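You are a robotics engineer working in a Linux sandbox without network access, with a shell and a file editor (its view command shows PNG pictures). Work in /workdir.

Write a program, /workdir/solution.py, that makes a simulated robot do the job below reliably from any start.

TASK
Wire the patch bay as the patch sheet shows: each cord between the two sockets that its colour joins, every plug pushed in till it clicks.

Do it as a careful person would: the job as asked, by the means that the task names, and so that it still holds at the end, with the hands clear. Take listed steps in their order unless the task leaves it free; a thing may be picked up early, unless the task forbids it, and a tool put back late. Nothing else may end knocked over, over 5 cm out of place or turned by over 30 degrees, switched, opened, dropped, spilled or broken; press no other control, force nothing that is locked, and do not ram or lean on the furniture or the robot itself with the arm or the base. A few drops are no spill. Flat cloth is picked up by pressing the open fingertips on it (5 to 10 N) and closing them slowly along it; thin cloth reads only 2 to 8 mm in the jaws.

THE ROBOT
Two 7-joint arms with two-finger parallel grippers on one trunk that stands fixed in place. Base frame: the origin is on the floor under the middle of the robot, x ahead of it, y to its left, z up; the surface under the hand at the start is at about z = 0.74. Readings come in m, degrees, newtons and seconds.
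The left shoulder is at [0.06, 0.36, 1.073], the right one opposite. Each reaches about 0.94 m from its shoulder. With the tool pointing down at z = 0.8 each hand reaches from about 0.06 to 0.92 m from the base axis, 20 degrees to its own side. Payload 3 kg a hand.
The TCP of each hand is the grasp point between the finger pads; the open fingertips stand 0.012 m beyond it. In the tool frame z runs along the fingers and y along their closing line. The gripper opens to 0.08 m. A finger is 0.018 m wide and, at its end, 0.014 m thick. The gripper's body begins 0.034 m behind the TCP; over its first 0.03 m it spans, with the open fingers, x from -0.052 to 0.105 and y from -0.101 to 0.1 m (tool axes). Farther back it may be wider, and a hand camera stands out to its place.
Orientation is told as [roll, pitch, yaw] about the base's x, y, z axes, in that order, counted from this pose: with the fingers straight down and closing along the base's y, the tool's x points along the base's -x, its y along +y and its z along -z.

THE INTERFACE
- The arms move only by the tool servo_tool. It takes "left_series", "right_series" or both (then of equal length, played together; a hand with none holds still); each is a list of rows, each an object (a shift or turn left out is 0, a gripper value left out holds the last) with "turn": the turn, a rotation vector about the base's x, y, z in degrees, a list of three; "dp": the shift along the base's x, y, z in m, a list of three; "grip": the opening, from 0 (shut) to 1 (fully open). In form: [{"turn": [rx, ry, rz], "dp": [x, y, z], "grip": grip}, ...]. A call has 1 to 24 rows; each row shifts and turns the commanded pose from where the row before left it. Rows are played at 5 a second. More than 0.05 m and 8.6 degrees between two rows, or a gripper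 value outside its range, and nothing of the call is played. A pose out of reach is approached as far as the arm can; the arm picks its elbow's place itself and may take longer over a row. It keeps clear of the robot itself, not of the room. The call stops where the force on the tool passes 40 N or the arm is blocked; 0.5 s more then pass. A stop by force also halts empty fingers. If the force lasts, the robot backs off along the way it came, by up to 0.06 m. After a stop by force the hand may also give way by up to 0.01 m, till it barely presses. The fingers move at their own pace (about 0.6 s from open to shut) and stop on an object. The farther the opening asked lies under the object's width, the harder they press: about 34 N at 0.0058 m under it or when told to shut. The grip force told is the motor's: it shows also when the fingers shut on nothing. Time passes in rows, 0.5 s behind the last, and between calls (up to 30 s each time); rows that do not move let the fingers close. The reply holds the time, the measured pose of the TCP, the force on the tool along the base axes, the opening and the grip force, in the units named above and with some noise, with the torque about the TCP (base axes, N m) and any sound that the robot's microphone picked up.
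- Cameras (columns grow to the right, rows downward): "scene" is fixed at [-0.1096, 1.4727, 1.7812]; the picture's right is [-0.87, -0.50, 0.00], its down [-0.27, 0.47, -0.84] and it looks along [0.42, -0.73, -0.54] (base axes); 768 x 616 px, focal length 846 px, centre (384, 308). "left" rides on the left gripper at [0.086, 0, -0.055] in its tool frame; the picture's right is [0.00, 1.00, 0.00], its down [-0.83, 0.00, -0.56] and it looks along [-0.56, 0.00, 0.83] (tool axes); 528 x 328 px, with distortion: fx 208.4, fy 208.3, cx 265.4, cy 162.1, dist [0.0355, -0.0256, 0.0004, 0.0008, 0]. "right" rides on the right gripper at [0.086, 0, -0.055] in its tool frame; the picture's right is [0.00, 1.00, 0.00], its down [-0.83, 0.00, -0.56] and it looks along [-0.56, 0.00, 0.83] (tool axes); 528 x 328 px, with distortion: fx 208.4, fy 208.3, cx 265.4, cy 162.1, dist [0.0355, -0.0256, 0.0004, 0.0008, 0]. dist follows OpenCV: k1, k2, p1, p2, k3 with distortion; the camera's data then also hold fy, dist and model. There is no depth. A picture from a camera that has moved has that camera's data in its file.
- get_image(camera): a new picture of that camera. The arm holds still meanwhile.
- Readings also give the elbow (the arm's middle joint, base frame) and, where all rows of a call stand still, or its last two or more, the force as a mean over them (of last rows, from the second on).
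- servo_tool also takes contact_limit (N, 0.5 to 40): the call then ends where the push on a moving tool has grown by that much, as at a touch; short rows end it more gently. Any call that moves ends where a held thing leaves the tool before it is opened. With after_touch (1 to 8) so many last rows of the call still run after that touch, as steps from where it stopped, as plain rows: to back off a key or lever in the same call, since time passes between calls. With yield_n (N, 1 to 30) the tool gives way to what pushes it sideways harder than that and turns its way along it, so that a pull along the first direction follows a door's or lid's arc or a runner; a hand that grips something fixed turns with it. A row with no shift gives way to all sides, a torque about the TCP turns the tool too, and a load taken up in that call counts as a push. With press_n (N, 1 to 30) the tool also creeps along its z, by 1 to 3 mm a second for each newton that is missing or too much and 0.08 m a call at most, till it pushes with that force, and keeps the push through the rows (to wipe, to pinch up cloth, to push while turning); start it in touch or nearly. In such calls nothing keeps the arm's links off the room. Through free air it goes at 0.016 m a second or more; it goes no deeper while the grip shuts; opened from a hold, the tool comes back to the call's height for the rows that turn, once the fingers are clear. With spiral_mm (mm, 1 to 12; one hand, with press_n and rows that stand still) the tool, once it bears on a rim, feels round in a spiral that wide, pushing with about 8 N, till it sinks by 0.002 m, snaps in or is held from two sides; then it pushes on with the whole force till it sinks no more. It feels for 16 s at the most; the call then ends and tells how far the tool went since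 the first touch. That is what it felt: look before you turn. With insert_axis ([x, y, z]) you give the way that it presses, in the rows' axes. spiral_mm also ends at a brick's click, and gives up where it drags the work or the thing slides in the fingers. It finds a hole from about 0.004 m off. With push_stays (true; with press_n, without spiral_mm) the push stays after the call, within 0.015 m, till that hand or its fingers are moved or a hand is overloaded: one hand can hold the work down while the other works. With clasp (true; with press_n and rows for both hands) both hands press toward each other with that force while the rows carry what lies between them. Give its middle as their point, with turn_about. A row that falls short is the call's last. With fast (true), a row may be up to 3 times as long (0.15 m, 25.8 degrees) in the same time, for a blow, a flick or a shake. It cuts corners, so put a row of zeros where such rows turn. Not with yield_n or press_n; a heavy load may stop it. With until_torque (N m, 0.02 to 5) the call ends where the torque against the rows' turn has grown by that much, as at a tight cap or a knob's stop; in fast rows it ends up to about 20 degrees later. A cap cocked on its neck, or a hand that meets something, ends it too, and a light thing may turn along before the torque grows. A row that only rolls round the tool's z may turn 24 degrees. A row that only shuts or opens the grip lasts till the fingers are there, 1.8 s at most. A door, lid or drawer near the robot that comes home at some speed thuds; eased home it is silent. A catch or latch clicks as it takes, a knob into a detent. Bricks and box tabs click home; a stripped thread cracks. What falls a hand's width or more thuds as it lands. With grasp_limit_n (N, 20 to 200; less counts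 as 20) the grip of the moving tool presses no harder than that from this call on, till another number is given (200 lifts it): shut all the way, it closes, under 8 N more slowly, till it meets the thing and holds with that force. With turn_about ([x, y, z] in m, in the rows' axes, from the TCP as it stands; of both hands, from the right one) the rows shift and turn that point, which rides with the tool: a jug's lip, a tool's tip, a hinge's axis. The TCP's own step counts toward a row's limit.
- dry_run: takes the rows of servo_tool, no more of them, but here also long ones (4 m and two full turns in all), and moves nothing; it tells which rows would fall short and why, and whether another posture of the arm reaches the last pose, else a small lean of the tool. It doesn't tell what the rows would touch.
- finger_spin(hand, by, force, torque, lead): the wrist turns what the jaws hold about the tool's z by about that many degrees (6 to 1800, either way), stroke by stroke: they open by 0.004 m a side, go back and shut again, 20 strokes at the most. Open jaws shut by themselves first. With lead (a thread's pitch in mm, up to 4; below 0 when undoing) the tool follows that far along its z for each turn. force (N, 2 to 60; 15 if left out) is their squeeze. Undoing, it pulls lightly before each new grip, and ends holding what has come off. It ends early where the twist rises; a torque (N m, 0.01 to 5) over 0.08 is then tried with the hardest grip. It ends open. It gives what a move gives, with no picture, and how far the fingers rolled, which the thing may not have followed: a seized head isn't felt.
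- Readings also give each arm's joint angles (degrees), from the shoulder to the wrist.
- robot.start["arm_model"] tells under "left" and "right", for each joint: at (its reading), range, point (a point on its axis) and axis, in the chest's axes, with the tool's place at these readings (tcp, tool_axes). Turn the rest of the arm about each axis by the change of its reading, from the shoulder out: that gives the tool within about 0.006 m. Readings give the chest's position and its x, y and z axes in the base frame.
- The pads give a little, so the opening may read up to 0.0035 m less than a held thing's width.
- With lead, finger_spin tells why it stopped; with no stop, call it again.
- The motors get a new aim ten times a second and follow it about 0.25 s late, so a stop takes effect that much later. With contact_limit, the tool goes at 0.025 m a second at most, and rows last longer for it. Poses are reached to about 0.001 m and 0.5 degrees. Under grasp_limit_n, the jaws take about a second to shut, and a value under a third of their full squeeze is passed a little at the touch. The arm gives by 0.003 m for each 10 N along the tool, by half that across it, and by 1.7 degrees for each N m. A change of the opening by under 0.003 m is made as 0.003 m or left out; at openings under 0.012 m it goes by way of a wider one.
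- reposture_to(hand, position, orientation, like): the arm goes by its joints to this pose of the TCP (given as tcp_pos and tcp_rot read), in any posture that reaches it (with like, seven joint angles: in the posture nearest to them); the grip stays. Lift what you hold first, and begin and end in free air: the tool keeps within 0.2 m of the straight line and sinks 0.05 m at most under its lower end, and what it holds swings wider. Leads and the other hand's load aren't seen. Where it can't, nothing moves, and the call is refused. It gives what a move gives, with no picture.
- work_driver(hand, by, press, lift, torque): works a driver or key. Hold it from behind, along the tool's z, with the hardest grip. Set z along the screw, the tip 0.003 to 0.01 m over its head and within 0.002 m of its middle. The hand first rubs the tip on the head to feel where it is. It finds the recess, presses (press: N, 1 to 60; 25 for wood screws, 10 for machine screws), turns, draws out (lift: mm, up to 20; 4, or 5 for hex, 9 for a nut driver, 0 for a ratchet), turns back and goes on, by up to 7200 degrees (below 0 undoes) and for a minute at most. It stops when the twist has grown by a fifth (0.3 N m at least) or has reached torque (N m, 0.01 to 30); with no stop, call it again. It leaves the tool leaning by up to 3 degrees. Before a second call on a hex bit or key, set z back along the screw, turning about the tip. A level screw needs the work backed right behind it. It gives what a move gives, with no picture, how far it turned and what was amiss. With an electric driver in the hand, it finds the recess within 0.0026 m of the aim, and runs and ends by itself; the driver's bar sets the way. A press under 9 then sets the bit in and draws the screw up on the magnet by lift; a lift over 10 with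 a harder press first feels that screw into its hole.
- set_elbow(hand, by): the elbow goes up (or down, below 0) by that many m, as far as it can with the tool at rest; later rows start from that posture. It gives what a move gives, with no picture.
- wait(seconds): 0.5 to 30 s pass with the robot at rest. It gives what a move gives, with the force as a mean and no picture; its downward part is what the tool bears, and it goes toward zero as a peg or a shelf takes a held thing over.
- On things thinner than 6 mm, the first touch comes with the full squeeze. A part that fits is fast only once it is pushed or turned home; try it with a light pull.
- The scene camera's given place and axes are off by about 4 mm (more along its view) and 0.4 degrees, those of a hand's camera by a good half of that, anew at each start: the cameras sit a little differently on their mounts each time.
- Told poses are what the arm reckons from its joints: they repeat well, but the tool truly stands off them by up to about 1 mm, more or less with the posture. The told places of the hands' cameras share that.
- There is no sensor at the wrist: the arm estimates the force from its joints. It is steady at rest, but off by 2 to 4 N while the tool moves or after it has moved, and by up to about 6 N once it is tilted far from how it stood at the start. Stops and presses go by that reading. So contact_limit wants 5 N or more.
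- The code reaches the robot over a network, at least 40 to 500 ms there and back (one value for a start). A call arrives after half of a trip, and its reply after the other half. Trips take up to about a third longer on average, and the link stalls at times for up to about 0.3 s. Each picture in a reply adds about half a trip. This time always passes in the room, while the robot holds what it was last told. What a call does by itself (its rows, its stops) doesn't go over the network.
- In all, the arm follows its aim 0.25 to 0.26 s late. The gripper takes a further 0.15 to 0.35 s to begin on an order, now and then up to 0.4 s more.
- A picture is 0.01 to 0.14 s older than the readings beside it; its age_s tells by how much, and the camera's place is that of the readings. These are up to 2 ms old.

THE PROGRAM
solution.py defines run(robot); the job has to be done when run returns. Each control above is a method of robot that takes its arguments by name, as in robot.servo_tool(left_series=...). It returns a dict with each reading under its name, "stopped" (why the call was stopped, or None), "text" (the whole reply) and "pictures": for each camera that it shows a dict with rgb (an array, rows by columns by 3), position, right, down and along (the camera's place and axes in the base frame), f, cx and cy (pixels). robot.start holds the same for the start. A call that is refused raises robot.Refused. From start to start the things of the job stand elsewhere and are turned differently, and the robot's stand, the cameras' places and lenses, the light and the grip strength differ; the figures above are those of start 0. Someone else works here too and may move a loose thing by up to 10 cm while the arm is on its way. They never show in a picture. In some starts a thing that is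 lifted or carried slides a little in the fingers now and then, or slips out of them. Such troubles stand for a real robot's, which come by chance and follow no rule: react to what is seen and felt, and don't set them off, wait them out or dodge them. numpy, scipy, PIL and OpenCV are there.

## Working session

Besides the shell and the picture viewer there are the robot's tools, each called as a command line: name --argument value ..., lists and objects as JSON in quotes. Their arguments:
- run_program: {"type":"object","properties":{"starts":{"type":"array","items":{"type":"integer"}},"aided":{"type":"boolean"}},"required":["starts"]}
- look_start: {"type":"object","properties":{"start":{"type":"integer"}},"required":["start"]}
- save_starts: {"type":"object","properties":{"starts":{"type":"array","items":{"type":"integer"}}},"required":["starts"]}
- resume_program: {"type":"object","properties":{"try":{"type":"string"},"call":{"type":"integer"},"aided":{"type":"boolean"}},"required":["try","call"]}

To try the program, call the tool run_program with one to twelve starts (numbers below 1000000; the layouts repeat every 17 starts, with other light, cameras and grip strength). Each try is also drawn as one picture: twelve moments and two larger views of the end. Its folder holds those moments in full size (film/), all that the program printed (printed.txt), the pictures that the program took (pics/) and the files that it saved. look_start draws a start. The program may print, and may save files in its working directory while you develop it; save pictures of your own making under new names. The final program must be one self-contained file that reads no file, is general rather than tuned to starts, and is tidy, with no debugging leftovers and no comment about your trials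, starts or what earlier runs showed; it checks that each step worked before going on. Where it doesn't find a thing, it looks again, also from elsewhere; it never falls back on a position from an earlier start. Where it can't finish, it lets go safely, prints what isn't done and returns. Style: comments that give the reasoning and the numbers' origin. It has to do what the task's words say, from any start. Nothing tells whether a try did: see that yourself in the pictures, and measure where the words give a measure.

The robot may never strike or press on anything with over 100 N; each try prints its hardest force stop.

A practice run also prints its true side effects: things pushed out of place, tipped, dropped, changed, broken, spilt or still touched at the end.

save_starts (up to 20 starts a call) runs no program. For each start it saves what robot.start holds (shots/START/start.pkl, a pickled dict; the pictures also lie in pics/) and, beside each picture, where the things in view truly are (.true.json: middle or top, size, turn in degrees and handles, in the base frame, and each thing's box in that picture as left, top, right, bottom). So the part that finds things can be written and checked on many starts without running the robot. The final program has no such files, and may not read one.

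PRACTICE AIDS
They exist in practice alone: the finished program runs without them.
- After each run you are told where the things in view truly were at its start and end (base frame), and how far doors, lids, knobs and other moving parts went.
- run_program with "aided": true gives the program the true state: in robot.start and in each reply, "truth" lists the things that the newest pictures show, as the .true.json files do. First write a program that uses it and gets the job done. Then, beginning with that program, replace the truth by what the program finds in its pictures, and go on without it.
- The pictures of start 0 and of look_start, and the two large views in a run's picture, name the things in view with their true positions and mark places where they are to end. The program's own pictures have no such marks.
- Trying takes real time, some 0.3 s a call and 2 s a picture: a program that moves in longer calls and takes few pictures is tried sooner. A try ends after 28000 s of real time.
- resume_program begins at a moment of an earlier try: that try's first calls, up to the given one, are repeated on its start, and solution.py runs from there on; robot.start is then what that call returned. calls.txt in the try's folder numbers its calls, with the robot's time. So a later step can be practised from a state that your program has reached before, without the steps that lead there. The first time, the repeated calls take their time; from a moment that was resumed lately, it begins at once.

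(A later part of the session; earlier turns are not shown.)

View /workdir/v/m.png

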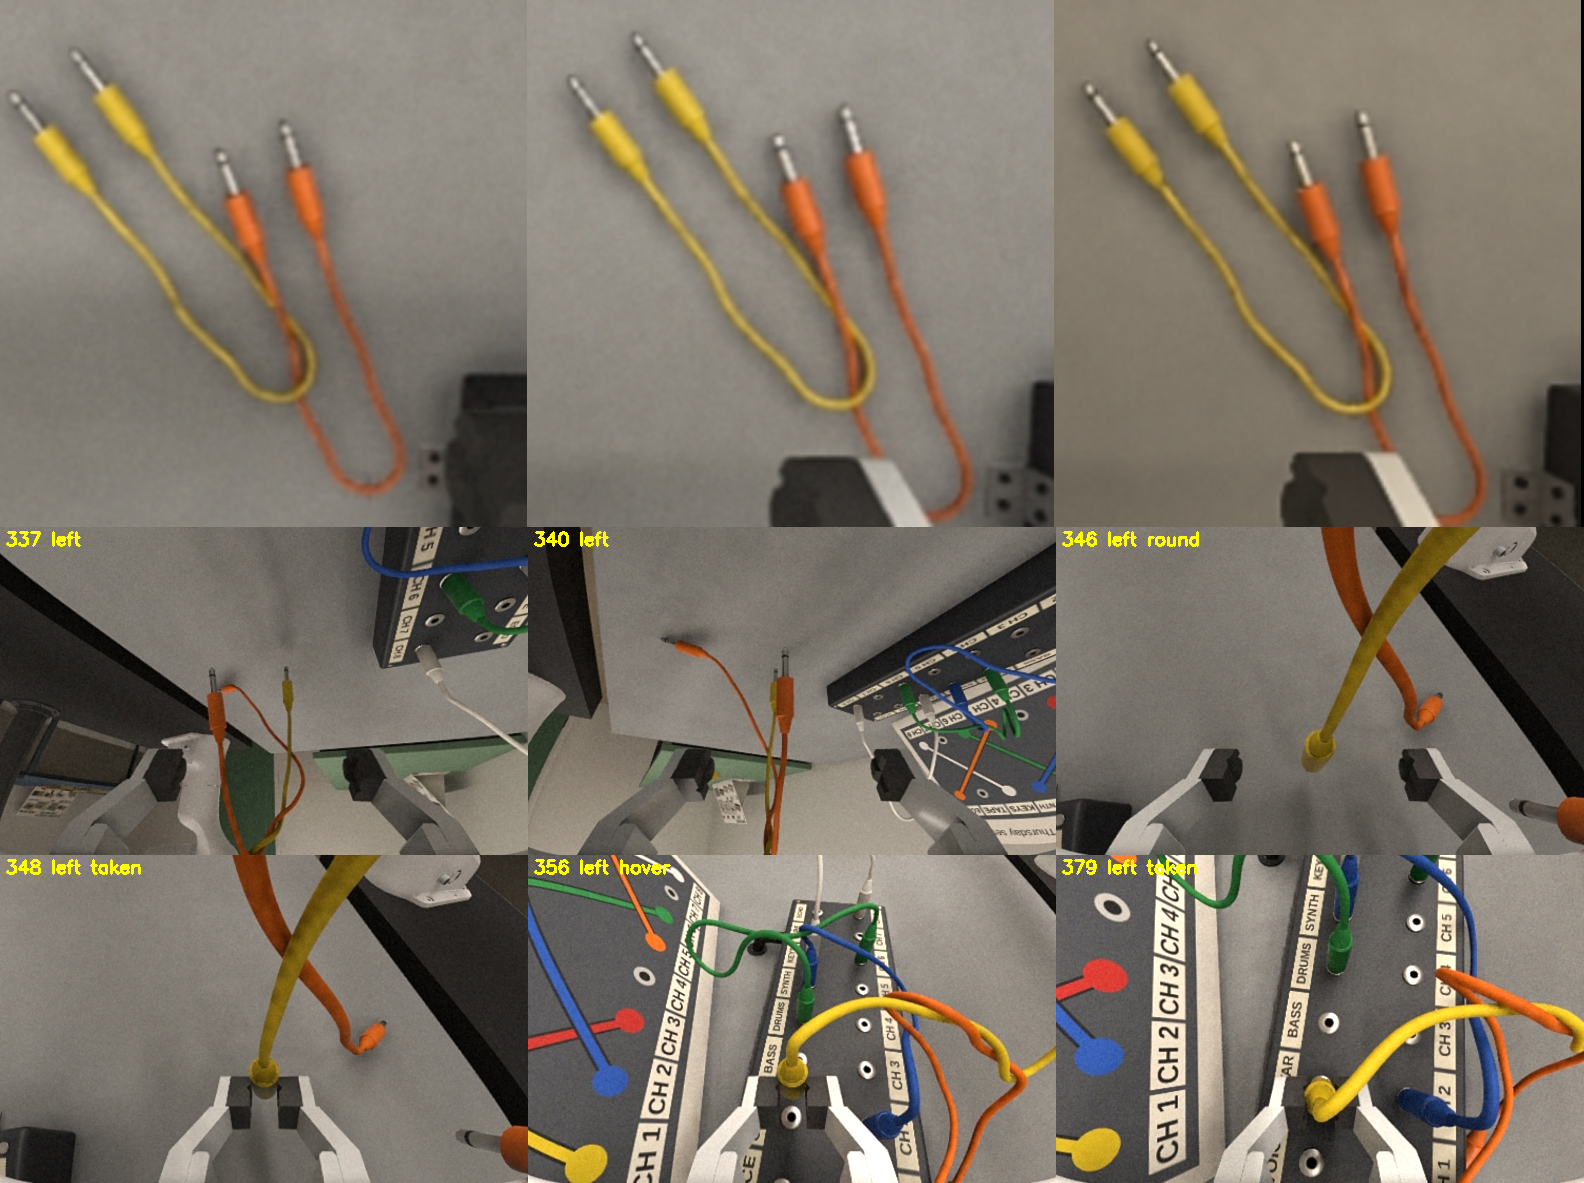

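```bash
cd /workdir && wc -l src/*.py dev/wrap.py && cat src/10_base.py src/50_arm.py
```

```text
    68 src/10_base.py
    86 src/20_view.py
   143 src/30_bay.py
    97 src/35_sheet.py
   321 src/40_plug.py
   164 src/50_arm.py
   218 src/60_plan.py
   173 src/70_rig.py
   634 src/80_job.py
    55 dev/wrap.py
  1959 total
import contextlib
import itertools

import cv2
import numpy as np
from scipy import ndimage, optimize
from scipy.spatial.transform import Rotation

# ---------------------------------------------------------------------------
# Geometry
# ---------------------------------------------------------------------------

UP = np.array([0.0, 0.0, 1.0])
FINGERS_DOWN = np.diag([-1.0, 1.0, -1.0])     # the tool's axes at roll = pitch = yaw = 0
SIDE = {"left": 1, "right": -1}               # sign of y on each hand's own side
OTHER = {"left": "right", "right": "left"}
MID_YAW = {"left": -78, "right": 78}          # the wrists turn about 165 degrees either way from here
CAMERA_AT = np.array([0.086, 0.0, -0.055])    # hand camera in the tool frame (data sheet)
CAMERA_ALONG = np.array([-0.56, 0.0, 0.83])
FULL_OPENING = 0.08
TABLE = 0.74


def unit(v):
    v = np.asarray(v, float)
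    return v / np.maximum(np.linalg.norm(v, axis=-1, keepdims=True), 1e-12)


def turn(axis, degrees):
    return Rotation.from_rotvec(unit(axis) * np.radians(degrees)).as_matrix()


def tool_axes(angles):
    """Tool orientation for (yaw, pitch, roll); a positive pitch lifts the camera and leans the hand away from it."""
    return Rotation.from_euler("ZYX", angles, degrees=True).as_matrix() @ FINGERS_DOWN


def wrist_range(hand, yaws):
    """Yaws counted the way that the wrist turns."""
    return (np.asarray(yaws, float) - MID_YAW[hand] + 180) % 360 - 180 + MID_YAW[hand]


def as_pose(hand, position, axes):
    """[x, y, z, yaw, pitch, roll]"""
    angles = Rotation.from_matrix(axes @ FINGERS_DOWN).as_euler("ZYX", degrees=True)
    angles[..., 0] = wrist_range(hand, angles[..., 0])
    return np.concatenate([position, angles], -1)


def shifted(pose, by):
    return pose + np.concatenate([by, np.zeros_like(by)], -1)


def heading(v):
    return np.degrees(np.arctan2(v[1], v[0]))


def angle_between(a, b):
    return np.degrees(np.arccos(np.clip(np.dot(unit(a), unit(b)), -1, 1)))


def grid(*axes):
    return np.stack(np.meshgrid(*axes, indexing="ij"), -1)


def tool_pose(reply, hand):
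    axes = Rotation.from_euler("xyz", reply[hand + "_tcp_rot"], degrees=True).as_matrix()
    return np.array(reply[hand + "_tcp_pos"], float), axes @ FINGERS_DOWN


# ---------------------------------------------------------------------------
# What the arm can reach, and what the hand would touch
# ---------------------------------------------------------------------------

REST = np.array([0.0, -10.0, 0.0, 135.0, 0.0, 55.0, 0.0])    # joint angles with the hand ahead of its shoulder


class Arm:
    """The arm's joints, worked for many poses at once."""

    def __init__(self, start, hand):
        model, chest = start["arm_model"][hand], np.array(start["chest axes"])
        self.zero = np.array(model["at"])
        self.low, self.high = np.array(model["range"]).T
        self.points = start["chest position"] + np.array(model["point"]) @ chest
        self.joint_axes = unit(np.array(model["axis"]) @ chest)
        self.tcp, self.tool = tool_pose(start, hand)
        _, _, tcp, tool = self.forward(REST[None])
        self.rest_pose = as_pose(hand, tcp[0], tool[0])

    def forward(self, joints):
        rotation, offset = np.tile(np.eye(3), (len(joints), 1, 1)), np.zeros((len(joints), 3))
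        points, axes = [], []
        for point, axis, angle in zip(self.points, self.joint_axes, np.radians(joints - self.zero).T):
            points.append(rotation @ point + offset)
            axes.append(rotation @ axis)
            rotation = rotation @ Rotation.from_rotvec(angle[:, None] * axis).as_matrix()
            offset = points[-1] - rotation @ point
        return np.stack(points, 1), np.stack(axes, 1), rotation @ self.tcp + offset, rotation @ self.tool

    def towards(self, joints, goals, pull=0.0):
        """One step of the least joint motion, as the arm takes it. Returns joint angles, their places and the miss in m."""
        points, axes, tcp, tool = self.forward(joints)
        twist = Rotation.from_matrix(tool_axes(goals[:, 3:]) @ tool.transpose(0, 2, 1)).as_rotvec()
        error = np.c_[goals[:, :3] - tcp, 0.3 * twist]            # a radian counts as 0.3 m
        jacobian = np.concatenate([np.cross(axes, tcp[:, None] - points), 0.3 * axes], 2)
        inverse = jacobian @ np.linalg.inv(jacobian.transpose(0, 2, 1) @ jacobian + 2e-4 * np.eye(6))
        to_rest = pull * np.radians(REST - joints)
        step = to_rest + np.einsum("nji,ni->nj", inverse, error - np.einsum("nj,nji->ni", to_rest, jacobian))
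        return np.clip(joints + np.clip(np.degrees(step), -20, 20), self.low, self.high), points, np.linalg.norm(error, axis=1)

    def postures(self, poses):
        """The plain posture for each pose, reached straight from rest."""
        joints = np.tile(REST, (len(poses), 1))
        for share in np.r_[np.linspace(0, 1, 13)[1:], np.ones(8)]:
            joints, points, miss = self.towards(joints, self.rest_pose + share * (poses - self.rest_pose), 0.1 * (share < 1))
        return joints, points, miss

    def cramp(self, joints):
        """0 for an easy posture, growing near the joints' limits."""
        margin = np.minimum(joints - self.low, self.high - joints)
        margin[:, 3] = np.minimum(margin[:, 3], joints[:, 3] - 35)        # the elbow is straight at 27 degrees
        return (np.maximum(1 - margin / 25, 0) ** 2).sum(1) * 4

    def strain(self, poses):
        """A cost for each pose, infinite where it is out of reach or the wrist's bulk would come down on the bay."""
        joints, points, miss = self.postures(poses)
        cost = self.cramp(joints) + (joints[:, 4] / 100) ** 2
        return np.where((miss < 0.003) & (points[:, 4, 2] > BAY_TOP + 0.085), cost, np.inf)

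    def follow(self, joints, ways):
        """For each of several ways from the present posture: the worst miss, and a cost for the worst posture on it."""
        joints, worst_miss, worst = np.tile(joints, (len(ways), 1)), 0, 0
        stops = np.swapaxes(ways, 0, 1)
        for goals in np.concatenate([np.linspace(here, goal, 16) for here, goal in zip(stops, stops[1:])]):
            joints, _, miss = self.towards(self.towards(joints, goals)[0], goals)
            worst_miss = np.maximum(worst_miss, miss)
            worst = np.maximum(worst, self.cramp(joints) + np.clip(1 - joints[:, 5] / 12, 0, 2) ** 2)
        return worst_miss, worst + 5 * (joints[:, 5] < 0)


def box(x, y, z, tilt=0):
    """A part of the hand from its extents in the tool frame; each has its mirror image in y."""
    low, high = np.array([x, y, z]).T
    return (low + high) / 2, (high - low) / 2, turn([0, 1, 0], tilt)


def hand_boxes(opening):
    """The fingertips first. From the data sheet, and from touching the table at several tilts."""
    gap = opening / 2
    return [box((-0.009, 0.009), (gap, gap + 0.0145), (-0.008, 0.012)),
            box((-0.0095, 0.0095), (gap + 0.005, gap + 0.021), (-0.018, -0.008)),
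            box((-0.0105, 0.0105), (gap + 0.008, gap + 0.027), (-0.036, -0.018)),
            box((-0.02, 0.02), (0, 0.102), (-0.1, -0.034)),                       # body
            box((-0.029, 0.029), (0, 0.05), (-0.11, -0.065)),                     # where it thickens to its mount
            box((-0.052, 0), (0, 0.018), (-0.08, -0.043)),                        # the block opposite the camera
            box((0.081, 0.105), (0, 0.013), (-0.078, -0.053), tilt=-34),          # camera
            box((0.02, 0.09), (0, 0.007), (-0.089, -0.079), tilt=-20),            # its bracket
            box((-0.04, 0.04), (0, 0.092), (-0.155, -0.108)),                     # guide handle and cable
            box((-0.046, 0.046), (0, 0.046), (-0.26, -0.1))]                      # wrist


def in_tool(poses, points):
    """Coordinates of every point in the tool frame of every pose."""
    return ((points - poses[:, None, :3]) @ tool_axes(poses[:, 3:])).astype(np.float32)


def distances(local, boxes):
    """Distance of tool-frame points from the nearest of the boxes."""
    local = np.stack([local[..., 0], np.abs(local[..., 1]), local[..., 2]], -1)
    nearest = np.full(local.shape[:-1], np.inf, np.float32)
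    for middle, half, axes in boxes:
        beyond = np.abs((local - middle.astype(np.float32)) @ axes.astype(np.float32)) - half.astype(np.float32)
        np.maximum(beyond, 0, out=beyond)
        np.minimum(nearest, np.einsum("...i,...i", beyond, beyond), out=nearest)
    return np.sqrt(nearest)


def lowest_point(poses, boxes):
    corners = np.concatenate([middle + (grid(*[(-1, 1)] * 3).reshape(-1, 3) * half) @ axes.T
                              for middle, half, axes in boxes])
    corners = np.r_[corners, corners * [1, -1, 1]]
    return poses[:, 2] + (tool_axes(poses[:, 3:])[:, 2] @ corners.T).min(1)


def arch(first, second):
    """Points 0.01 m apart on a cord between two seated plugs: it stands up as half an ellipse, 0.16 m high."""
    angles = np.linspace(0, np.pi, 37)[:, None]
    return (first + second) / 2 + np.cos(angles) * (first - second) / 2 + (SEATED_HEIGHT + 0.16 * np.sin(angles)) * UP


class Room:
    """Rigid things that the hand must keep off, and loose ones that it had better not brush."""

    def __init__(self, bay, sheet, seated, loose=(), cords=()):
        case = grid(np.linspace(-1, 1, 14), np.linspace(-1, 1, 38), [0]).reshape(-1, 3) * [*BAY_HALF, 0]
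        rim = case[(np.abs(case[:, :2]) > BAY_HALF - 1e-4).any(1)]
        face = grid([0], np.linspace(-1, 1, 22) * SHEET_HALF_WIDTH, np.linspace(*SHEET_SPAN, 16)).reshape(-1, 3)
        brackets = [(x, y * (BAY_HALF[1] + 0.01), -0.04) for x in (-0.012, 0.012) for y in (1, -1)]
        gland = [(BAY_HALF[0] + x, -0.135, -0.025) for x in (0.01, 0.03)]         # where the bay's own cable leaves
        parts = [(bay.world(np.r_[case, rim - 0.015 * UP, rim - 0.03 * UP]), 0), (sheet.world(face), 0.012),
                 (bay.world(brackets), 0.012), (bay.world(gland), 0.018)]
        parts += [(bay.socket(s) + np.outer(np.arange(0.005, SEATED_HEIGHT + 0.002, 0.008), UP), BARREL) for s in seated]
        self.rigid = np.concatenate([points for points, _ in parts])
        self.radii = np.concatenate([np.full(len(points), radius) for points, radius in parts])
        self.arches = np.concatenate([np.zeros((0, 3))] + [arch(bay.socket(a), bay.socket(b)) for a, b in
                                                           itertools.combinations(seated, 2) if seated[a] == seated[b]])
        self.bay, self.loose, self.cords = bay, loose, dict(cords)

    def clearance(self, poses, opening):
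        """Least distance of the hand from anything rigid; the fingertips may go down to the table."""
        boxes = hand_boxes(opening)
        near = np.linalg.norm(self.rigid - poses[:, :3].mean(0), axis=1) < 0.3 + np.ptp(poses[:, :3], axis=0).max()
        gaps = distances(in_tool(poses, self.rigid[near]), boxes) - self.radii[near]
        return np.minimum(gaps.min(1, initial=1), lowest_point(poses, boxes[1:]) - TABLE)

    def brushing(self, poses, opening, besides=None):
        """A cost for the cords and loose plugs that the hand would push aside."""
        boxes = hand_boxes(opening)
        # An arch gives way easily at its top, less so just over a plug.
        depth = np.maximum(1 - distances(in_tool(poses, self.arches), boxes) / 0.01, 0)
        cost = depth @ (0.015 / (self.arches[:, 2] - BAY_TOP - SEATED_HEIGHT + 0.02))
        soft = np.concatenate([np.zeros((0, 3)), *self.cords.values()])
        soft = soft[np.linalg.norm(soft - poses[:, :3].mean(0), axis=1) < 0.25]
        if besides:
            soft = soft[off_axis(soft, besides) > 0.012]
        cost += 0.3 * np.sqrt((distances(in_tool(poses, soft), boxes) < 0.003).sum(1))
        for plug in self.loose:
            if not besides or np.linalg.norm(plug.middle - besides.middle) > 0.008:
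                gaps = distances(in_tool(poses, plug.at(np.linspace(HEEL, TIP, 9))), boxes)
                cost += (np.maximum(np.r_[[BARREL] * 5, [PIN] * 4] + 0.003 - gaps, 0).max(1) / 0.0025) ** 2
        return cost
```

```bash
cd /workdir && cat src/60_plan.py
```

```text
# ---------------------------------------------------------------------------
# Planning grasps and insertions
# ---------------------------------------------------------------------------
# A plug is held at a slant between the fingertips, so that its cord passes the palm. Stood upright over a socket,
# the hand then leans by that same slant. It is counted negative where the cord leaves on the camera's side; only
# then is the camera uppermost at the socket, and clear of the bay.

GOOD_SLANTS = (-58, -66, -74)                 # under 56 the camera would touch the table, over 76 the hand the bay
SLANTS = (*GOOD_SLANTS, -90, 50, 70, 90, 110)  # the others serve only to lift the cord
STEEP_SLANT = -46             # taken once a socket has the pin, where the hand would come too close
LEAN = {BACK: 105, FRONT: 0}  # which way a hand leans at a socket: out along the row, or towards the robot
TAKING_YAWS = {BACK: (36, 100), FRONT: (-198, -100)}       # of the left hand at a hanging plug, short of the wrist's ends
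GRIP_AT = -0.011              # far back on the barrel, which keeps the hand high over the bay
OPENINGS = (0.028, 0.021)     # round a 0.014 barrel; the narrow one fits between close neighbours
PINCHES = {0.031: 2, TAIL - 0.011: 4}          # place: cost; on the pin, or on the cord just behind the plug
PINCH_OPENING = 0.014
DETENT = 0.01                 # how far short of home a pin meets the socket's spring
HOVER = PIN_LENGTH + 0.01     # over its seat, a plug's tip clears the bay and a cord that lies on it
STAND_OFF = 0.055             # where the last look is taken before the fingers go down


class Plan:
    def __init__(self, hand, pose, cost, **details):
        self.hand, self.pose, self.cost = hand, pose, cost
        self.__dict__.update(details)


def cheapest(plans):
    return min((p for p in plans if p and np.isfinite(p.cost)), key=lambda p: p.cost, default=None)


def tightness(clearance):
    return np.where(clearance < 0.002, np.inf, (np.maximum(0.014 - clearance, 0) / 0.008) ** 2)


def in_hand(pose, plug):
    axes = tool_axes(pose[3:])
    return Plug(plug.colour, (plug.middle - pose[:3]) @ axes, plug.pin @ axes)


def slant_of(held):
    return np.degrees(np.arctan2(held.pin[0], held.pin[2]))


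def holding(held, middles, yaws):
    """Hand poses that stand the held plug upright with its middle at the given places."""
    angles = np.stack([yaws, np.full(np.shape(yaws), -slant_of(held)), np.zeros(np.shape(yaws))], -1)
    return np.concatenate([middles - tool_axes(angles) @ held.middle, angles], -1)


def leaning(hand, held, inward):
    """The yaw at which a hand with an upright plug leans `inward` degrees round from the robot towards its own side."""
    return wrist_range(hand, -SIDE[hand] * inward + 180 * (slant_of(held) < 0))


def caught_cords(room, plug, poses, opening):
    """Per pose: how many points of other cords lie under or between the fingertips. The pins shine like white cord."""
    jaws = [box((-0.012, 0.012), (0, opening / 2 + 0.0145), (-0.012, 0.02))]
    count = np.zeros(len(poses))
    for colour, points in room.cords.items():
        if colour != plug.colour:
            gap = off_axis(points, plug)
            near = points[(gap < 0.04) & (gap > (0.012 if colour == "white" else 0.004))]
            count += (distances(in_tool(poses, near), jaws) < 0.001).sum(1)
    return count


def plan_grasps(room, hand, arm, plug, pinch):
    """The best grasp at each slant: on the barrel or, where that has no room beside it, at the place of a pinch."""
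    top = unit(UP - plug.pin[2] * plug.pin + 1e-6)
    outs, axes, slants = [], [], []
    for roll, slant in itertools.product(range(0, 360, 15), (-90, 90) if pinch else SLANTS):
        out = turn(plug.pin, roll) @ top
        sine, cosine = np.sin(np.radians(abs(slant))), np.cos(np.radians(slant))
        x, z = np.sign(slant) * (sine * plug.pin + cosine * out), cosine * plug.pin - sine * out
        if z[2] < -0.6 and out[2] > -0.2 and abs(np.cross(z, x)[2]) < 0.55:
            outs.append(out), axes.append(np.c_[x, np.cross(z, x), z]), slants.append(slant)
    if not outs:
        return []
    outs, slants = np.array(outs), np.array(slants)
    # Taken square on, the pads lie evenly about the TCP; slanted, they reach further forward.
    on_axis = as_pose(hand, plug.at(np.where(np.abs(slants) < 80, GRIP_AT, pinch or -0.003)), np.array(axes))
    plans = []
    for opening in (PINCH_OPENING,) if pinch else OPENINGS:
        # The fingertips stay 0.7 mm over the table, which leaves the plug's axis up to 9 mm beyond the TCP.
        sunk = TABLE + 0.0007 - lowest_point(on_axis, hand_boxes(opening)[:1])
        offset = np.maximum(sunk / np.maximum(outs[:, 2], 0.05), 0.003)
        poses = shifted(on_axis, offset[:, None] * outs)
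        way = [shifted(poses, step * outs) for step in (0, 0.02, STAND_OFF)] + [shifted(poses, STAND_OFF * outs + 0.05 * UP)]
        caught = caught_cords(room, plug, poses, opening)
        shared = caught >= 3      # 0.015 m of another cord: it may come along
        cost = (tightness(np.min([room.clearance(p, opening) for p in way], 0)) + arm.strain(poses)
                + room.brushing(poses, opening, plug) + 0.5 * room.brushing(way[2], opening, plug)
                + np.where(offset < 0.0098, np.maximum(offset - 0.0085, 0) / 0.001, np.inf)
                + 0.7 * caught + 6 * shared + (poses[:, 5] / 25) ** 2 + 0.8 * (opening != OPENINGS[0]) + PINCHES.get(pinch, 0))
        plans += [Plan(hand, poses[i], cost[i], plug=plug, out=outs[i], opening=opening, slant=slants[i], pinch=pinch,
                       shared=shared[i]) for i in range(len(poses))]
    return [best for slant in SLANTS if (best := cheapest(p for p in plans if p.slant == slant))]


def plan_hanging_grasp(room, hand, arm, plug, cord, row, slants, leeway):
    """The grasp on a hanging plug, which the lightest touch on its wavy cord would push away. The hand comes in
    off-centre, and if need be askew, so that its camera passes beside the cord; closing sets the plug straight.
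    The cord has to pass on the side of the other hand, or it would later be led across the camera and hook on it."""
    tilt, side = Rotation.align_vectors([plug.pin], [-UP])[0].as_matrix(), SIDE[hand]
    ways, holds, costs = [], [], []
    for slant, extra, offset, skew in itertools.product(slants, range(-30, 61, 15), (0.008, 0.015, 0.022), (0, 8, 16)):
        held = ideal_hold(plug.colour, slant)
        yaw = leaning(hand, held, LEAN[row]) - side * extra
        axes = tilt @ tool_axes(np.array([yaw, -slant, 0]))
        out = np.cross(plug.pin, axes[:, 1])
        axes = turn(out, side * skew) @ axes
        level = axes[:, 1] - plug.pin * axes[2, 1] / plug.pin[2]      # the way that a finger pushes the hanging plug
        pose = as_pose(hand, plug.at(GRIP_AT + FIT_SHORT) - axes @ held.at(GRIP_AT) - side * offset * level, axes)
        # Plumb runs through the camera at a pitch of 54 degrees, and behind it at less, unless a roll takes it aside.
        behind = row == BACK and pose[4] + 0.6 * max(side * pose[5], 0) < 58 - leeway
        if behind or pose[4] < 40 or not TAKING_YAWS[row][0] < side * pose[3] < TAKING_YAWS[row][1]:
            continue
        ways.append([shifted(pose, back * out) for back in (0.075, 0.05, 0.025, 0.0125, 0)])
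        holds.append(held)
        # At the least slant the cord runs up right by the camera; a hand pitched much less pushes the plug away.
        costs.append(0.5 * slants[slant] + (slant == GOOD_SLANTS[0]) + (max(52 - pose[4], 0) / 8) ** 2
                     + (extra / 45) ** 2 + (offset / 0.025) ** 2 + (skew / 12) ** 2 + (pose[5] / 25) ** 2)
    if not ways:
        return None
    poses, shape = np.reshape(ways, (-1, 6)), np.shape(ways)[:2]
    local = in_tool(poses, cord)
    local[..., 1] = np.maximum(side * local[..., 1], 0)
    gaps = distances(local, hand_boxes(FULL_OPENING)[3:]).min(1).reshape(shape).min(1)
    costs = (costs + np.where(gaps < 0.005, np.inf, (np.maximum(0.02 - gaps, 0) / 0.005) ** 2)
             + arm.strain(poses).reshape(shape).mean(1) + tightness(room.clearance(poses, FULL_OPENING).reshape(shape).min(1))
             + room.brushing(poses, FULL_OPENING).reshape(shape).max(1))
    return cheapest(Plan(hand, way[-1], cost, start=way[0], held=held, gap=gap) for way, held, cost, gap in zip(ways, holds, costs, gaps))


def ideal_hold(colour, slant):
    """A plug in the tool frame, its axis 0.004 m beyond the TCP, where the pads have most of its barrel."""
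    sine, cosine = np.sin(np.radians(slant)), np.cos(np.radians(slant))
    pin = np.array([sine, 0, cosine])
    return Plug(colour, -GRIP_AT * pin + 0.004 * np.array([cosine, 0, -sine]), pin)


def plan_insertion(room, hand, arm, held, socket):
    """The hand's best pose with the held plug seated, and whether it has to take a steeper hold halfway."""
    if not GOOD_SLANTS[-1] - 5 < slant_of(held) < 0:
        return None
    extras = np.arange(-22.5 if socket[0] == BACK else -45, 61, 7.5)
    yaws = leaning(hand, held, LEAN[socket[0]] + extras)
    seat = room.bay.socket(socket) + SHOULDER * UP
    poses = holding(held, seat, yaws)
    above = shifted(poses, HOVER * UP)
    cost = (arm.strain(np.r_[poses, above]).reshape(2, -1).mean(0) + (extras / 40) ** 2
            + room.brushing(poses, OPENINGS[1]) + 0.5 * room.brushing(above, OPENINGS[1]))
    hovering, seated, halfway, steep = (room.clearance(p, OPENINGS[1]) for p in (
        above, poses, shifted(poses, DETENT * UP), holding(ideal_hold(held.colour, STEEP_SLANT), seat, yaws)))
    costs = {False: cost + tightness(np.minimum(hovering, seated)),
             True: cost + tightness(np.min([hovering, halfway, steep], 0)) + 1}
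    plan = cheapest(Plan(hand, pose, c, socket=socket, regrip=regrip) for regrip in costs for pose, c in zip(poses, costs[regrip]))
    if plan:
        plan.way_in = plan_way_in(room, arm, plan.pose)
    return plan


def lean_of(pose):
    """The level direction from a socket to the hand that holds a plug upright over it."""
    return unit(tool_axes(pose[3:])[:, 2] * [-1, -1, 0])


def free_side(pose):
    """That direction, but never backwards: reach is short there, and the sheet near."""
    return unit(np.minimum(lean_of(pose), [0, 1, 0]))


def plan_way_in(room, arm, seated):
    """The pose from which the hand comes level to a socket, on the side that it leans to, which is free of plugs.
    From there it pushes the other cords aside; from above it would press them down over the socket."""
    poses = shifted(seated, HOVER * UP + np.outer(np.arange(0.04, 0.15, 0.02), free_side(seated)))
    good = np.cumprod(np.isfinite(arm.strain(poses)) & (room.clearance(poses, OPENINGS[1]) > 0.005))
    # An arch may lean 0.08 m out of the plane of its plugs.
    near = distances(in_tool(poses, room.arches), hand_boxes(OPENINGS[1])).min(1, initial=1) < 0.08
    return poses[min(near.sum(), max(good.sum() - 1, 0))]


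class HoleSearch:
    """How likely the hole is at each offset of the hand: along its lean, across it, and in height. The jaws centre a
    plug, so it is least sure along the lean, where it may have slid or swung in the fingers."""

    def __init__(self):
        self.offsets = 0.0005 * grid(*[np.arange(-count, count + 1) for count in (40, 6, 20)])
        self.belief = np.exp(-np.abs(self.offsets / [0.003, 0.0008, 0.002]).sum(3))

    def likeliest(self):
        belief = ndimage.gaussian_filter(self.belief, 1.5)            # the hand lands within about 0.7 mm
        level = np.unravel_index(belief.sum(2).argmax(), belief.shape[:2])
        return self.offsets[level][belief[level].argmax()]

    def learn(self, landing):
        """The tip came to rest at that offset; returns the chance that it is in the hole. Within 0.001 m it slips in,
        and may then jam at any depth. Further off it rests on the hole's edge, on the nut or, lower, on the case."""
        apart = np.linalg.norm(self.offsets[..., :2] - landing[:2], axis=3)
        depth = self.offsets[..., 2] - landing[2]
        enters = np.interp(apart, (0.0006, 0.0016), (0.95, 0))
        surface = np.interp(apart, (0.001, PIN, 0.008, 0.008 + PIN), (0.001, 0, 0, 0.003))
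        inside = 0.4 * enters * (depth > PIN)                         # its round tip can't jam any sooner
        outside = (1 - enters) * (np.exp(-(depth - surface) ** 2 / 0.0006 ** 2) + 0.004 * (depth < 0.004))
        chance = (self.belief * inside).sum() / ((self.belief * (inside + outside)).sum() + 1e-30)
        self.belief = ndimage.gaussian_filter(self.belief * (inside + outside), 0.6) + 1e-30     # a touch shifts the plug
        self.belief /= self.belief.max()
        return chance


def working_order(wiring):
    """[(colour, first socket, second socket)]. A hand needs room on one side of a socket, so the back row is filled
    from the middle outward, and each cord's back plug goes in before its front plug."""
    cords = [(colour, *sorted(ends)) for colour, ends in wiring.items()]
    return sorted(cords, key=lambda cord: (cord[1][0], abs(cord[1][1] - (COLUMNS - 1) / 2), cord[1][1]))
```

```bash
cd /workdir && cat src/70_rig.py; cat dev/wrap.py
```

```text
# ---------------------------------------------------------------------------
# Moving
# ---------------------------------------------------------------------------

class Setback(Exception):
    """A step did not work; the job looks again and has another go."""


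TOUCH = 10                    # N: safely over the 2 to 6 N by which the force reading drifts
TAUT = 20                     # N: well over that drift and the few N of a cord that is merely pushed aside
SNAG = 12                     # N: a pull that begins to draw a plug out of its socket
FREE_HEIGHT = 1.03            # TCP height that clears the sheet (1.005) and the cords' arches (1.0)
PARKING = {hand: np.array([0.42, 0.55 * side, 1.15, 0, 0, 0]) for hand, side in SIDE.items()}


class Rig:
    """The robot, with its latest reading."""

    def __init__(self, robot):
        self.robot, self.reading = robot, robot.start
        self.arms = {hand: Arm(robot.start, hand) for hand in SIDE}
        self.mounts = {hand: np.zeros(6) for hand in SIDE}
        self.sounds = ""

    def call(self, control, **arguments):
        try:
            self.reading = getattr(self.robot, control)(**arguments)
        except self.robot.Refused as refusal:
            raise Setback(f"{control} was refused ({refusal})") from refusal
        self.sounds += str(self.reading.get("heard", ""))
        return self.reading

    def heard(self, sound):
        """Whether that sound has come since it was last asked for."""
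        before, self.sounds = self.sounds, self.sounds.replace(sound, "")
        return sound in before

    def pose(self, hand):
        return as_pose(hand, *tool_pose(self.reading, hand))

    def joints(self, hand):
        return np.array(self.reading[hand + "_joint angles"])

    def width(self, hand):
        return self.reading[hand + "_gripper_width"]

    def picture(self, hand):
        picture = self.robot.get_image(camera=hand)["pictures"][hand]
        return View(picture, hand, self.reading, self.mounts[hand])

    def series(self, ways, step):
        """Rows that take the hands through their poses together. Yaw, pitch and roll change evenly, so a wrist never
        takes the long way round."""
        series = {hand: [] for hand in ways}
        stops = np.array([[self.pose(hand), *way] for hand, way in ways.items()]).swapaxes(0, 1)
        for here, goal in zip(stops, stops[1:]):
            yaw, pitch, roll = np.abs(goal - here)[:, 3:].T
            metres, degrees = np.linalg.norm((goal - here)[:, :3], axis=1).max(), np.hypot(yaw + roll, pitch).max()
            count = int(np.ceil(max(metres / step, degrees / min(300 * step, 8), 1)))
            for hand, poses in zip(ways, np.linspace(here, goal, count + 1, axis=1)):
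                axes = tool_axes(poses[:, 3:])
                turns = Rotation.from_matrix(axes[1:] @ axes[:-1].transpose(0, 2, 1)).as_rotvec(degrees=True)
                series[hand] += [{"dp": dp.tolist(), "turn": t.tolist()} for dp, t in zip(np.diff(poses[:, :3], axis=0), turns)]
        return series

    def play(self, ways, step=0.04, opening=None, **options):
        """Play {hand: poses}; returns why it was stopped, or None."""
        series = self.series(ways, step)
        for rows in series.values():
            if opening is not None:
                rows[0]["grip"] = opening / FULL_OPENING
        for first in range(0, len(rows), 24):
            part = {hand + "_series": rows[first:first + 24] for hand, rows in series.items()}
            if stopped := self.call("servo_tool", **part, **options)["stopped"]:
                return stopped
        return None

    def servo(self, hand, *way, **options):
        return self.play({hand: way}, **options)

    def miss(self, hand, goal):
        """How far the hand is from a pose, a degree counting as 1 mm (as it does at a held plug's tip)."""
        here = self.pose(hand)
        turned = Rotation.from_matrix(tool_axes(here[3:]) @ tool_axes(goal[3:]).T).magnitude()
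        return max(np.linalg.norm(here[:3] - goal[:3]), np.degrees(turned) / 1000)

    def go(self, ways, within=0.004, **options):
        """Go along ways that ought to be free."""
        for hand, way in ways.items():
            if self.arms[hand].follow(self.joints(hand), [[self.pose(hand), *way]])[0] > 0.08:
                note("stray", hand, self.pose(hand), way, self.joints(hand))
                self.straighten(hand, 0.15)
                raise Setback(f"the {hand} arm's joints would throw it off its way")
        stopped = self.play(ways, **options)
        for _ in range(2):
            if not stopped and (short := {h: way[-1:] for h, way in ways.items() if self.miss(h, way[-1]) > within}):
                stopped = self.play(short, step=0.02)
        for hand, way in ways.items():
            if stopped or self.miss(hand, way[-1]) > within + 0.002:
                note("short", hand, self.pose(hand), way[-1], self.joints(hand))
                raise Setback(f"the {hand} hand did not arrive ({stopped or 'out of reach'})")

    def move(self, hand, *way, **options):
        self.go({hand: way}, **options)

    def set_opening(self, hand, opening):
        self.call("servo_tool", **{hand + "_series": [{"grip": min(opening / FULL_OPENING, 1)}]})

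    def swerve(self, hand, goal):
        """A way through free air. Pitched through the line of the forearm, the wrist would bend over backwards, where it
        has only 33 degrees; a swerve in yaw takes it round that line instead."""
        here, swerves = self.pose(hand), np.array([0, 20, -20, 40, -40, 60, -60])
        ways = [[here, (here + goal) / 2 + [0, 0, 0, swerve, 0, 0], goal] for swerve in swerves]
        miss, cost = self.arms[hand].follow(self.joints(hand), ways)
        return ways[np.argmin(100 * miss + cost + (swerves / 50) ** 2)][1:]

    def rise(self, hand, height, **options):
        """Up to a height, the hand righting itself on the way so that the elbow doesn't fold up."""
        pose = self.pose(hand)
        if pose[2] < height - 0.005:
            return self.servo(hand, *self.swerve(hand, np.r_[pose[:2], height, pose[3], np.clip(pose[4], -15, 25), 0]), **options)
        return None

    def travel(self, hand, goal, **options):
        """To a pose by way of the free height."""
        self.rise(hand, FREE_HEIGHT)
        if goal[2] < FREE_HEIGHT - 0.005:
            over = np.r_[goal[:2], FREE_HEIGHT, goal[3], np.clip(goal[4], -25, 35), goal[5]]
            return self.move(hand, over, goal, **options)
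        return self.move(hand, goal, **options)

    def straighten(self, hand, swing):
        """Elbow and wrist creep round as the arm moves. Go back to the plain posture, which all plans count on, unless the
        tool would swing out by more than `swing` on the way. Raising the elbow first does much of it with the tool at rest."""
        arm, pose = self.arms[hand], self.pose(hand)
        (plain,), (places,), (miss,) = arm.postures(pose[None])

        def swings():
            return np.linalg.norm(arm.forward(np.linspace(self.joints(hand), plain, 9))[2] - pose[:3], axis=1).max() > swing

        if miss > 0.003 or np.abs(plain - self.joints(hand)).max() < 20:
            return
        with contextlib.suppress(Setback):                    # then the posture in hand will do, if less well
            if swings() and (low := places[3, 2] - self.reading[hand + "_elbow"][2]) > 0.01:
                self.call("set_elbow", hand=hand, by=float(low))
                note("elbow", hand, low, self.joints(hand), plain, self.miss(hand, pose))
            if not swings():
                self.call("reposture_to", hand=hand, position=pose[:3].tolist(), orientation=pose[:2:-1].tolist(), like=plain.tolist())
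            else: note("swing", hand, self.joints(hand), plain)

    def parked(self, hand):
        return self.miss(hand, PARKING[hand]) < 0.02

    def park(self, hand):
        """An empty hand goes out of the way."""
        if not self.parked(hand):
            self.rise(hand, FREE_HEIGHT)
            self.servo(hand, PARKING[hand], step=0.048)
            self.straighten(hand, np.inf)

    def look_from(self, hand, camera, pitch, yaw=0):
        """A picture from a place of the camera; pitched less, and so looking further ahead, if that is out of reach."""
        for tilt in pitch - np.arange(0, 41, 10):
            angles = np.array([yaw, tilt, 0])
            pose = np.r_[camera - tool_axes(angles) @ CAMERA_AT, angles]
            if self.arms[hand].strain(pose[None])[0] < 3:
                break
        self.rise(hand, min(FREE_HEIGHT, pose[2]))
        self.straighten(hand, 0.05)
        self.servo(hand, pose, step=0.048, opening=FULL_OPENING)
        return self.picture(hand)


# ---- development wrapper (not part of the final program) ----
import pickle as _pk, time as _time, traceback as _tb
np.set_printoptions(precision=4, suppress=True, linewidth=250)
_LOG = []; _R = [None]
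def _fmt(x):
    if isinstance(x, (float, np.floating)): return '%.3g' % x
    if isinstance(x, np.ndarray): return '[' + ' '.join('%.4f' % v if abs(v) < 1 else '%.1f' % v for v in x.ravel()) + ']'
    if isinstance(x, (list, tuple)): return '(' + ', '.join(map(_fmt, x)) + ')'
    return str(x)
def note(*a):
    _R[0].out.write('#%d t%.0f ' % (len(_LOG), _R[0].t) + ' '.join(map(_fmt, a)) + '\n'); _R[0].out.flush()
def tag(rig, hand, tag, held):
    rig.robot.tag(tag, held); r = rig.robot.last
    if 'truth' in r:
        tcp, T = tool_pose(rig.reading, hand); mine = tcp + T @ held.at(0.008); A = np.c_[held.pin, [0, 1, 0], np.cross([0, 1, 0], held.pin)]
        for t in r['truth']:
            if t['name'] == held.colour + ' cord plug' and np.linalg.norm(mine - t['centre']) < .025:
                note('  true', tag, np.round((t['centre'] - mine) @ T @ A * 1e3, 1), t.get('tilt'), round(angle_between(T @ held.pin, -UP)))
def truth(rig, colour, spot):
    for t in rig.robot.last.get('truth', []):
        if t['name'] == colour + ' cord plug' and np.linalg.norm(spot - t['centre']) < .15: note('  is', np.array(t['centre']) - spot, t.get('tilt'))
def peek(rig, hand, name, held):
    rig.picture(hand); tag(rig, hand, name, held)
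    if name == 'hover': scene(rig)
def scene(rig): rig.robot.get_image(camera="scene")
_LIMIT = 12; _N = [0]
class _Abort(Exception): pass
class _Rec:
    def __init__(s, robot):
        s.robot, s.start, s.Refused, s.t = robot, robot.start, robot.Refused, 0
        s.out = open('notes.txt', 'w'); s.f = open('log.pkl', 'wb'); _pk.dump(('start', {}, dict(robot.start)), s.f)
    def tag(s, tag, held): _pk.dump(('tag', dict(tag=tag, colour=held.colour, middle=held.middle, pin=held.pin), {}), s.f); s.f.flush()
    def __getattr__(s, name):
        def call(**k):
            r = s.last = getattr(s.robot, name)(**k); _LOG.append(name); s.t = r.get('time', s.t)
            if s.t > 3200: raise _Abort()
            d = dict(r); d.pop('text', None) if name != 'dry_run' else None
            d['pictures'] = {c: dict(p, rgb=cv2.imencode('.png', p['rgb'])[1]) for c, p in r.get('pictures', {}).items()}
            _pk.dump((name, k, d), s.f); s.f.flush()
            if name == 'servo_tool' and (r['stopped'] or r.get('heard')) and 'press_n' not in k and not (k.get('contact_limit') in (8, 28, 31) and 'as much as' in str(r['stopped'])): note('  stop/sound', r['stopped'], r.get('heard'))
            return r
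        return call
_run = run; _print = print
def print(*a):
    note('PRINT', *a); _N[0] += str(a[0]).startswith('Trying')
    if not str(a[0]).startswith('Trying'): _print(*a)
    if _N[0] > _LIMIT: raise _Abort()
def run(robot):
    _R[0] = _Rec(robot); t = _time.time()
    try: _run(_R[0])
    except _Abort: _print('aborted')
    except Exception: note(_tb.format_exc()); raise
    finally: note('real %.0f s' % (_time.time() - t))
```

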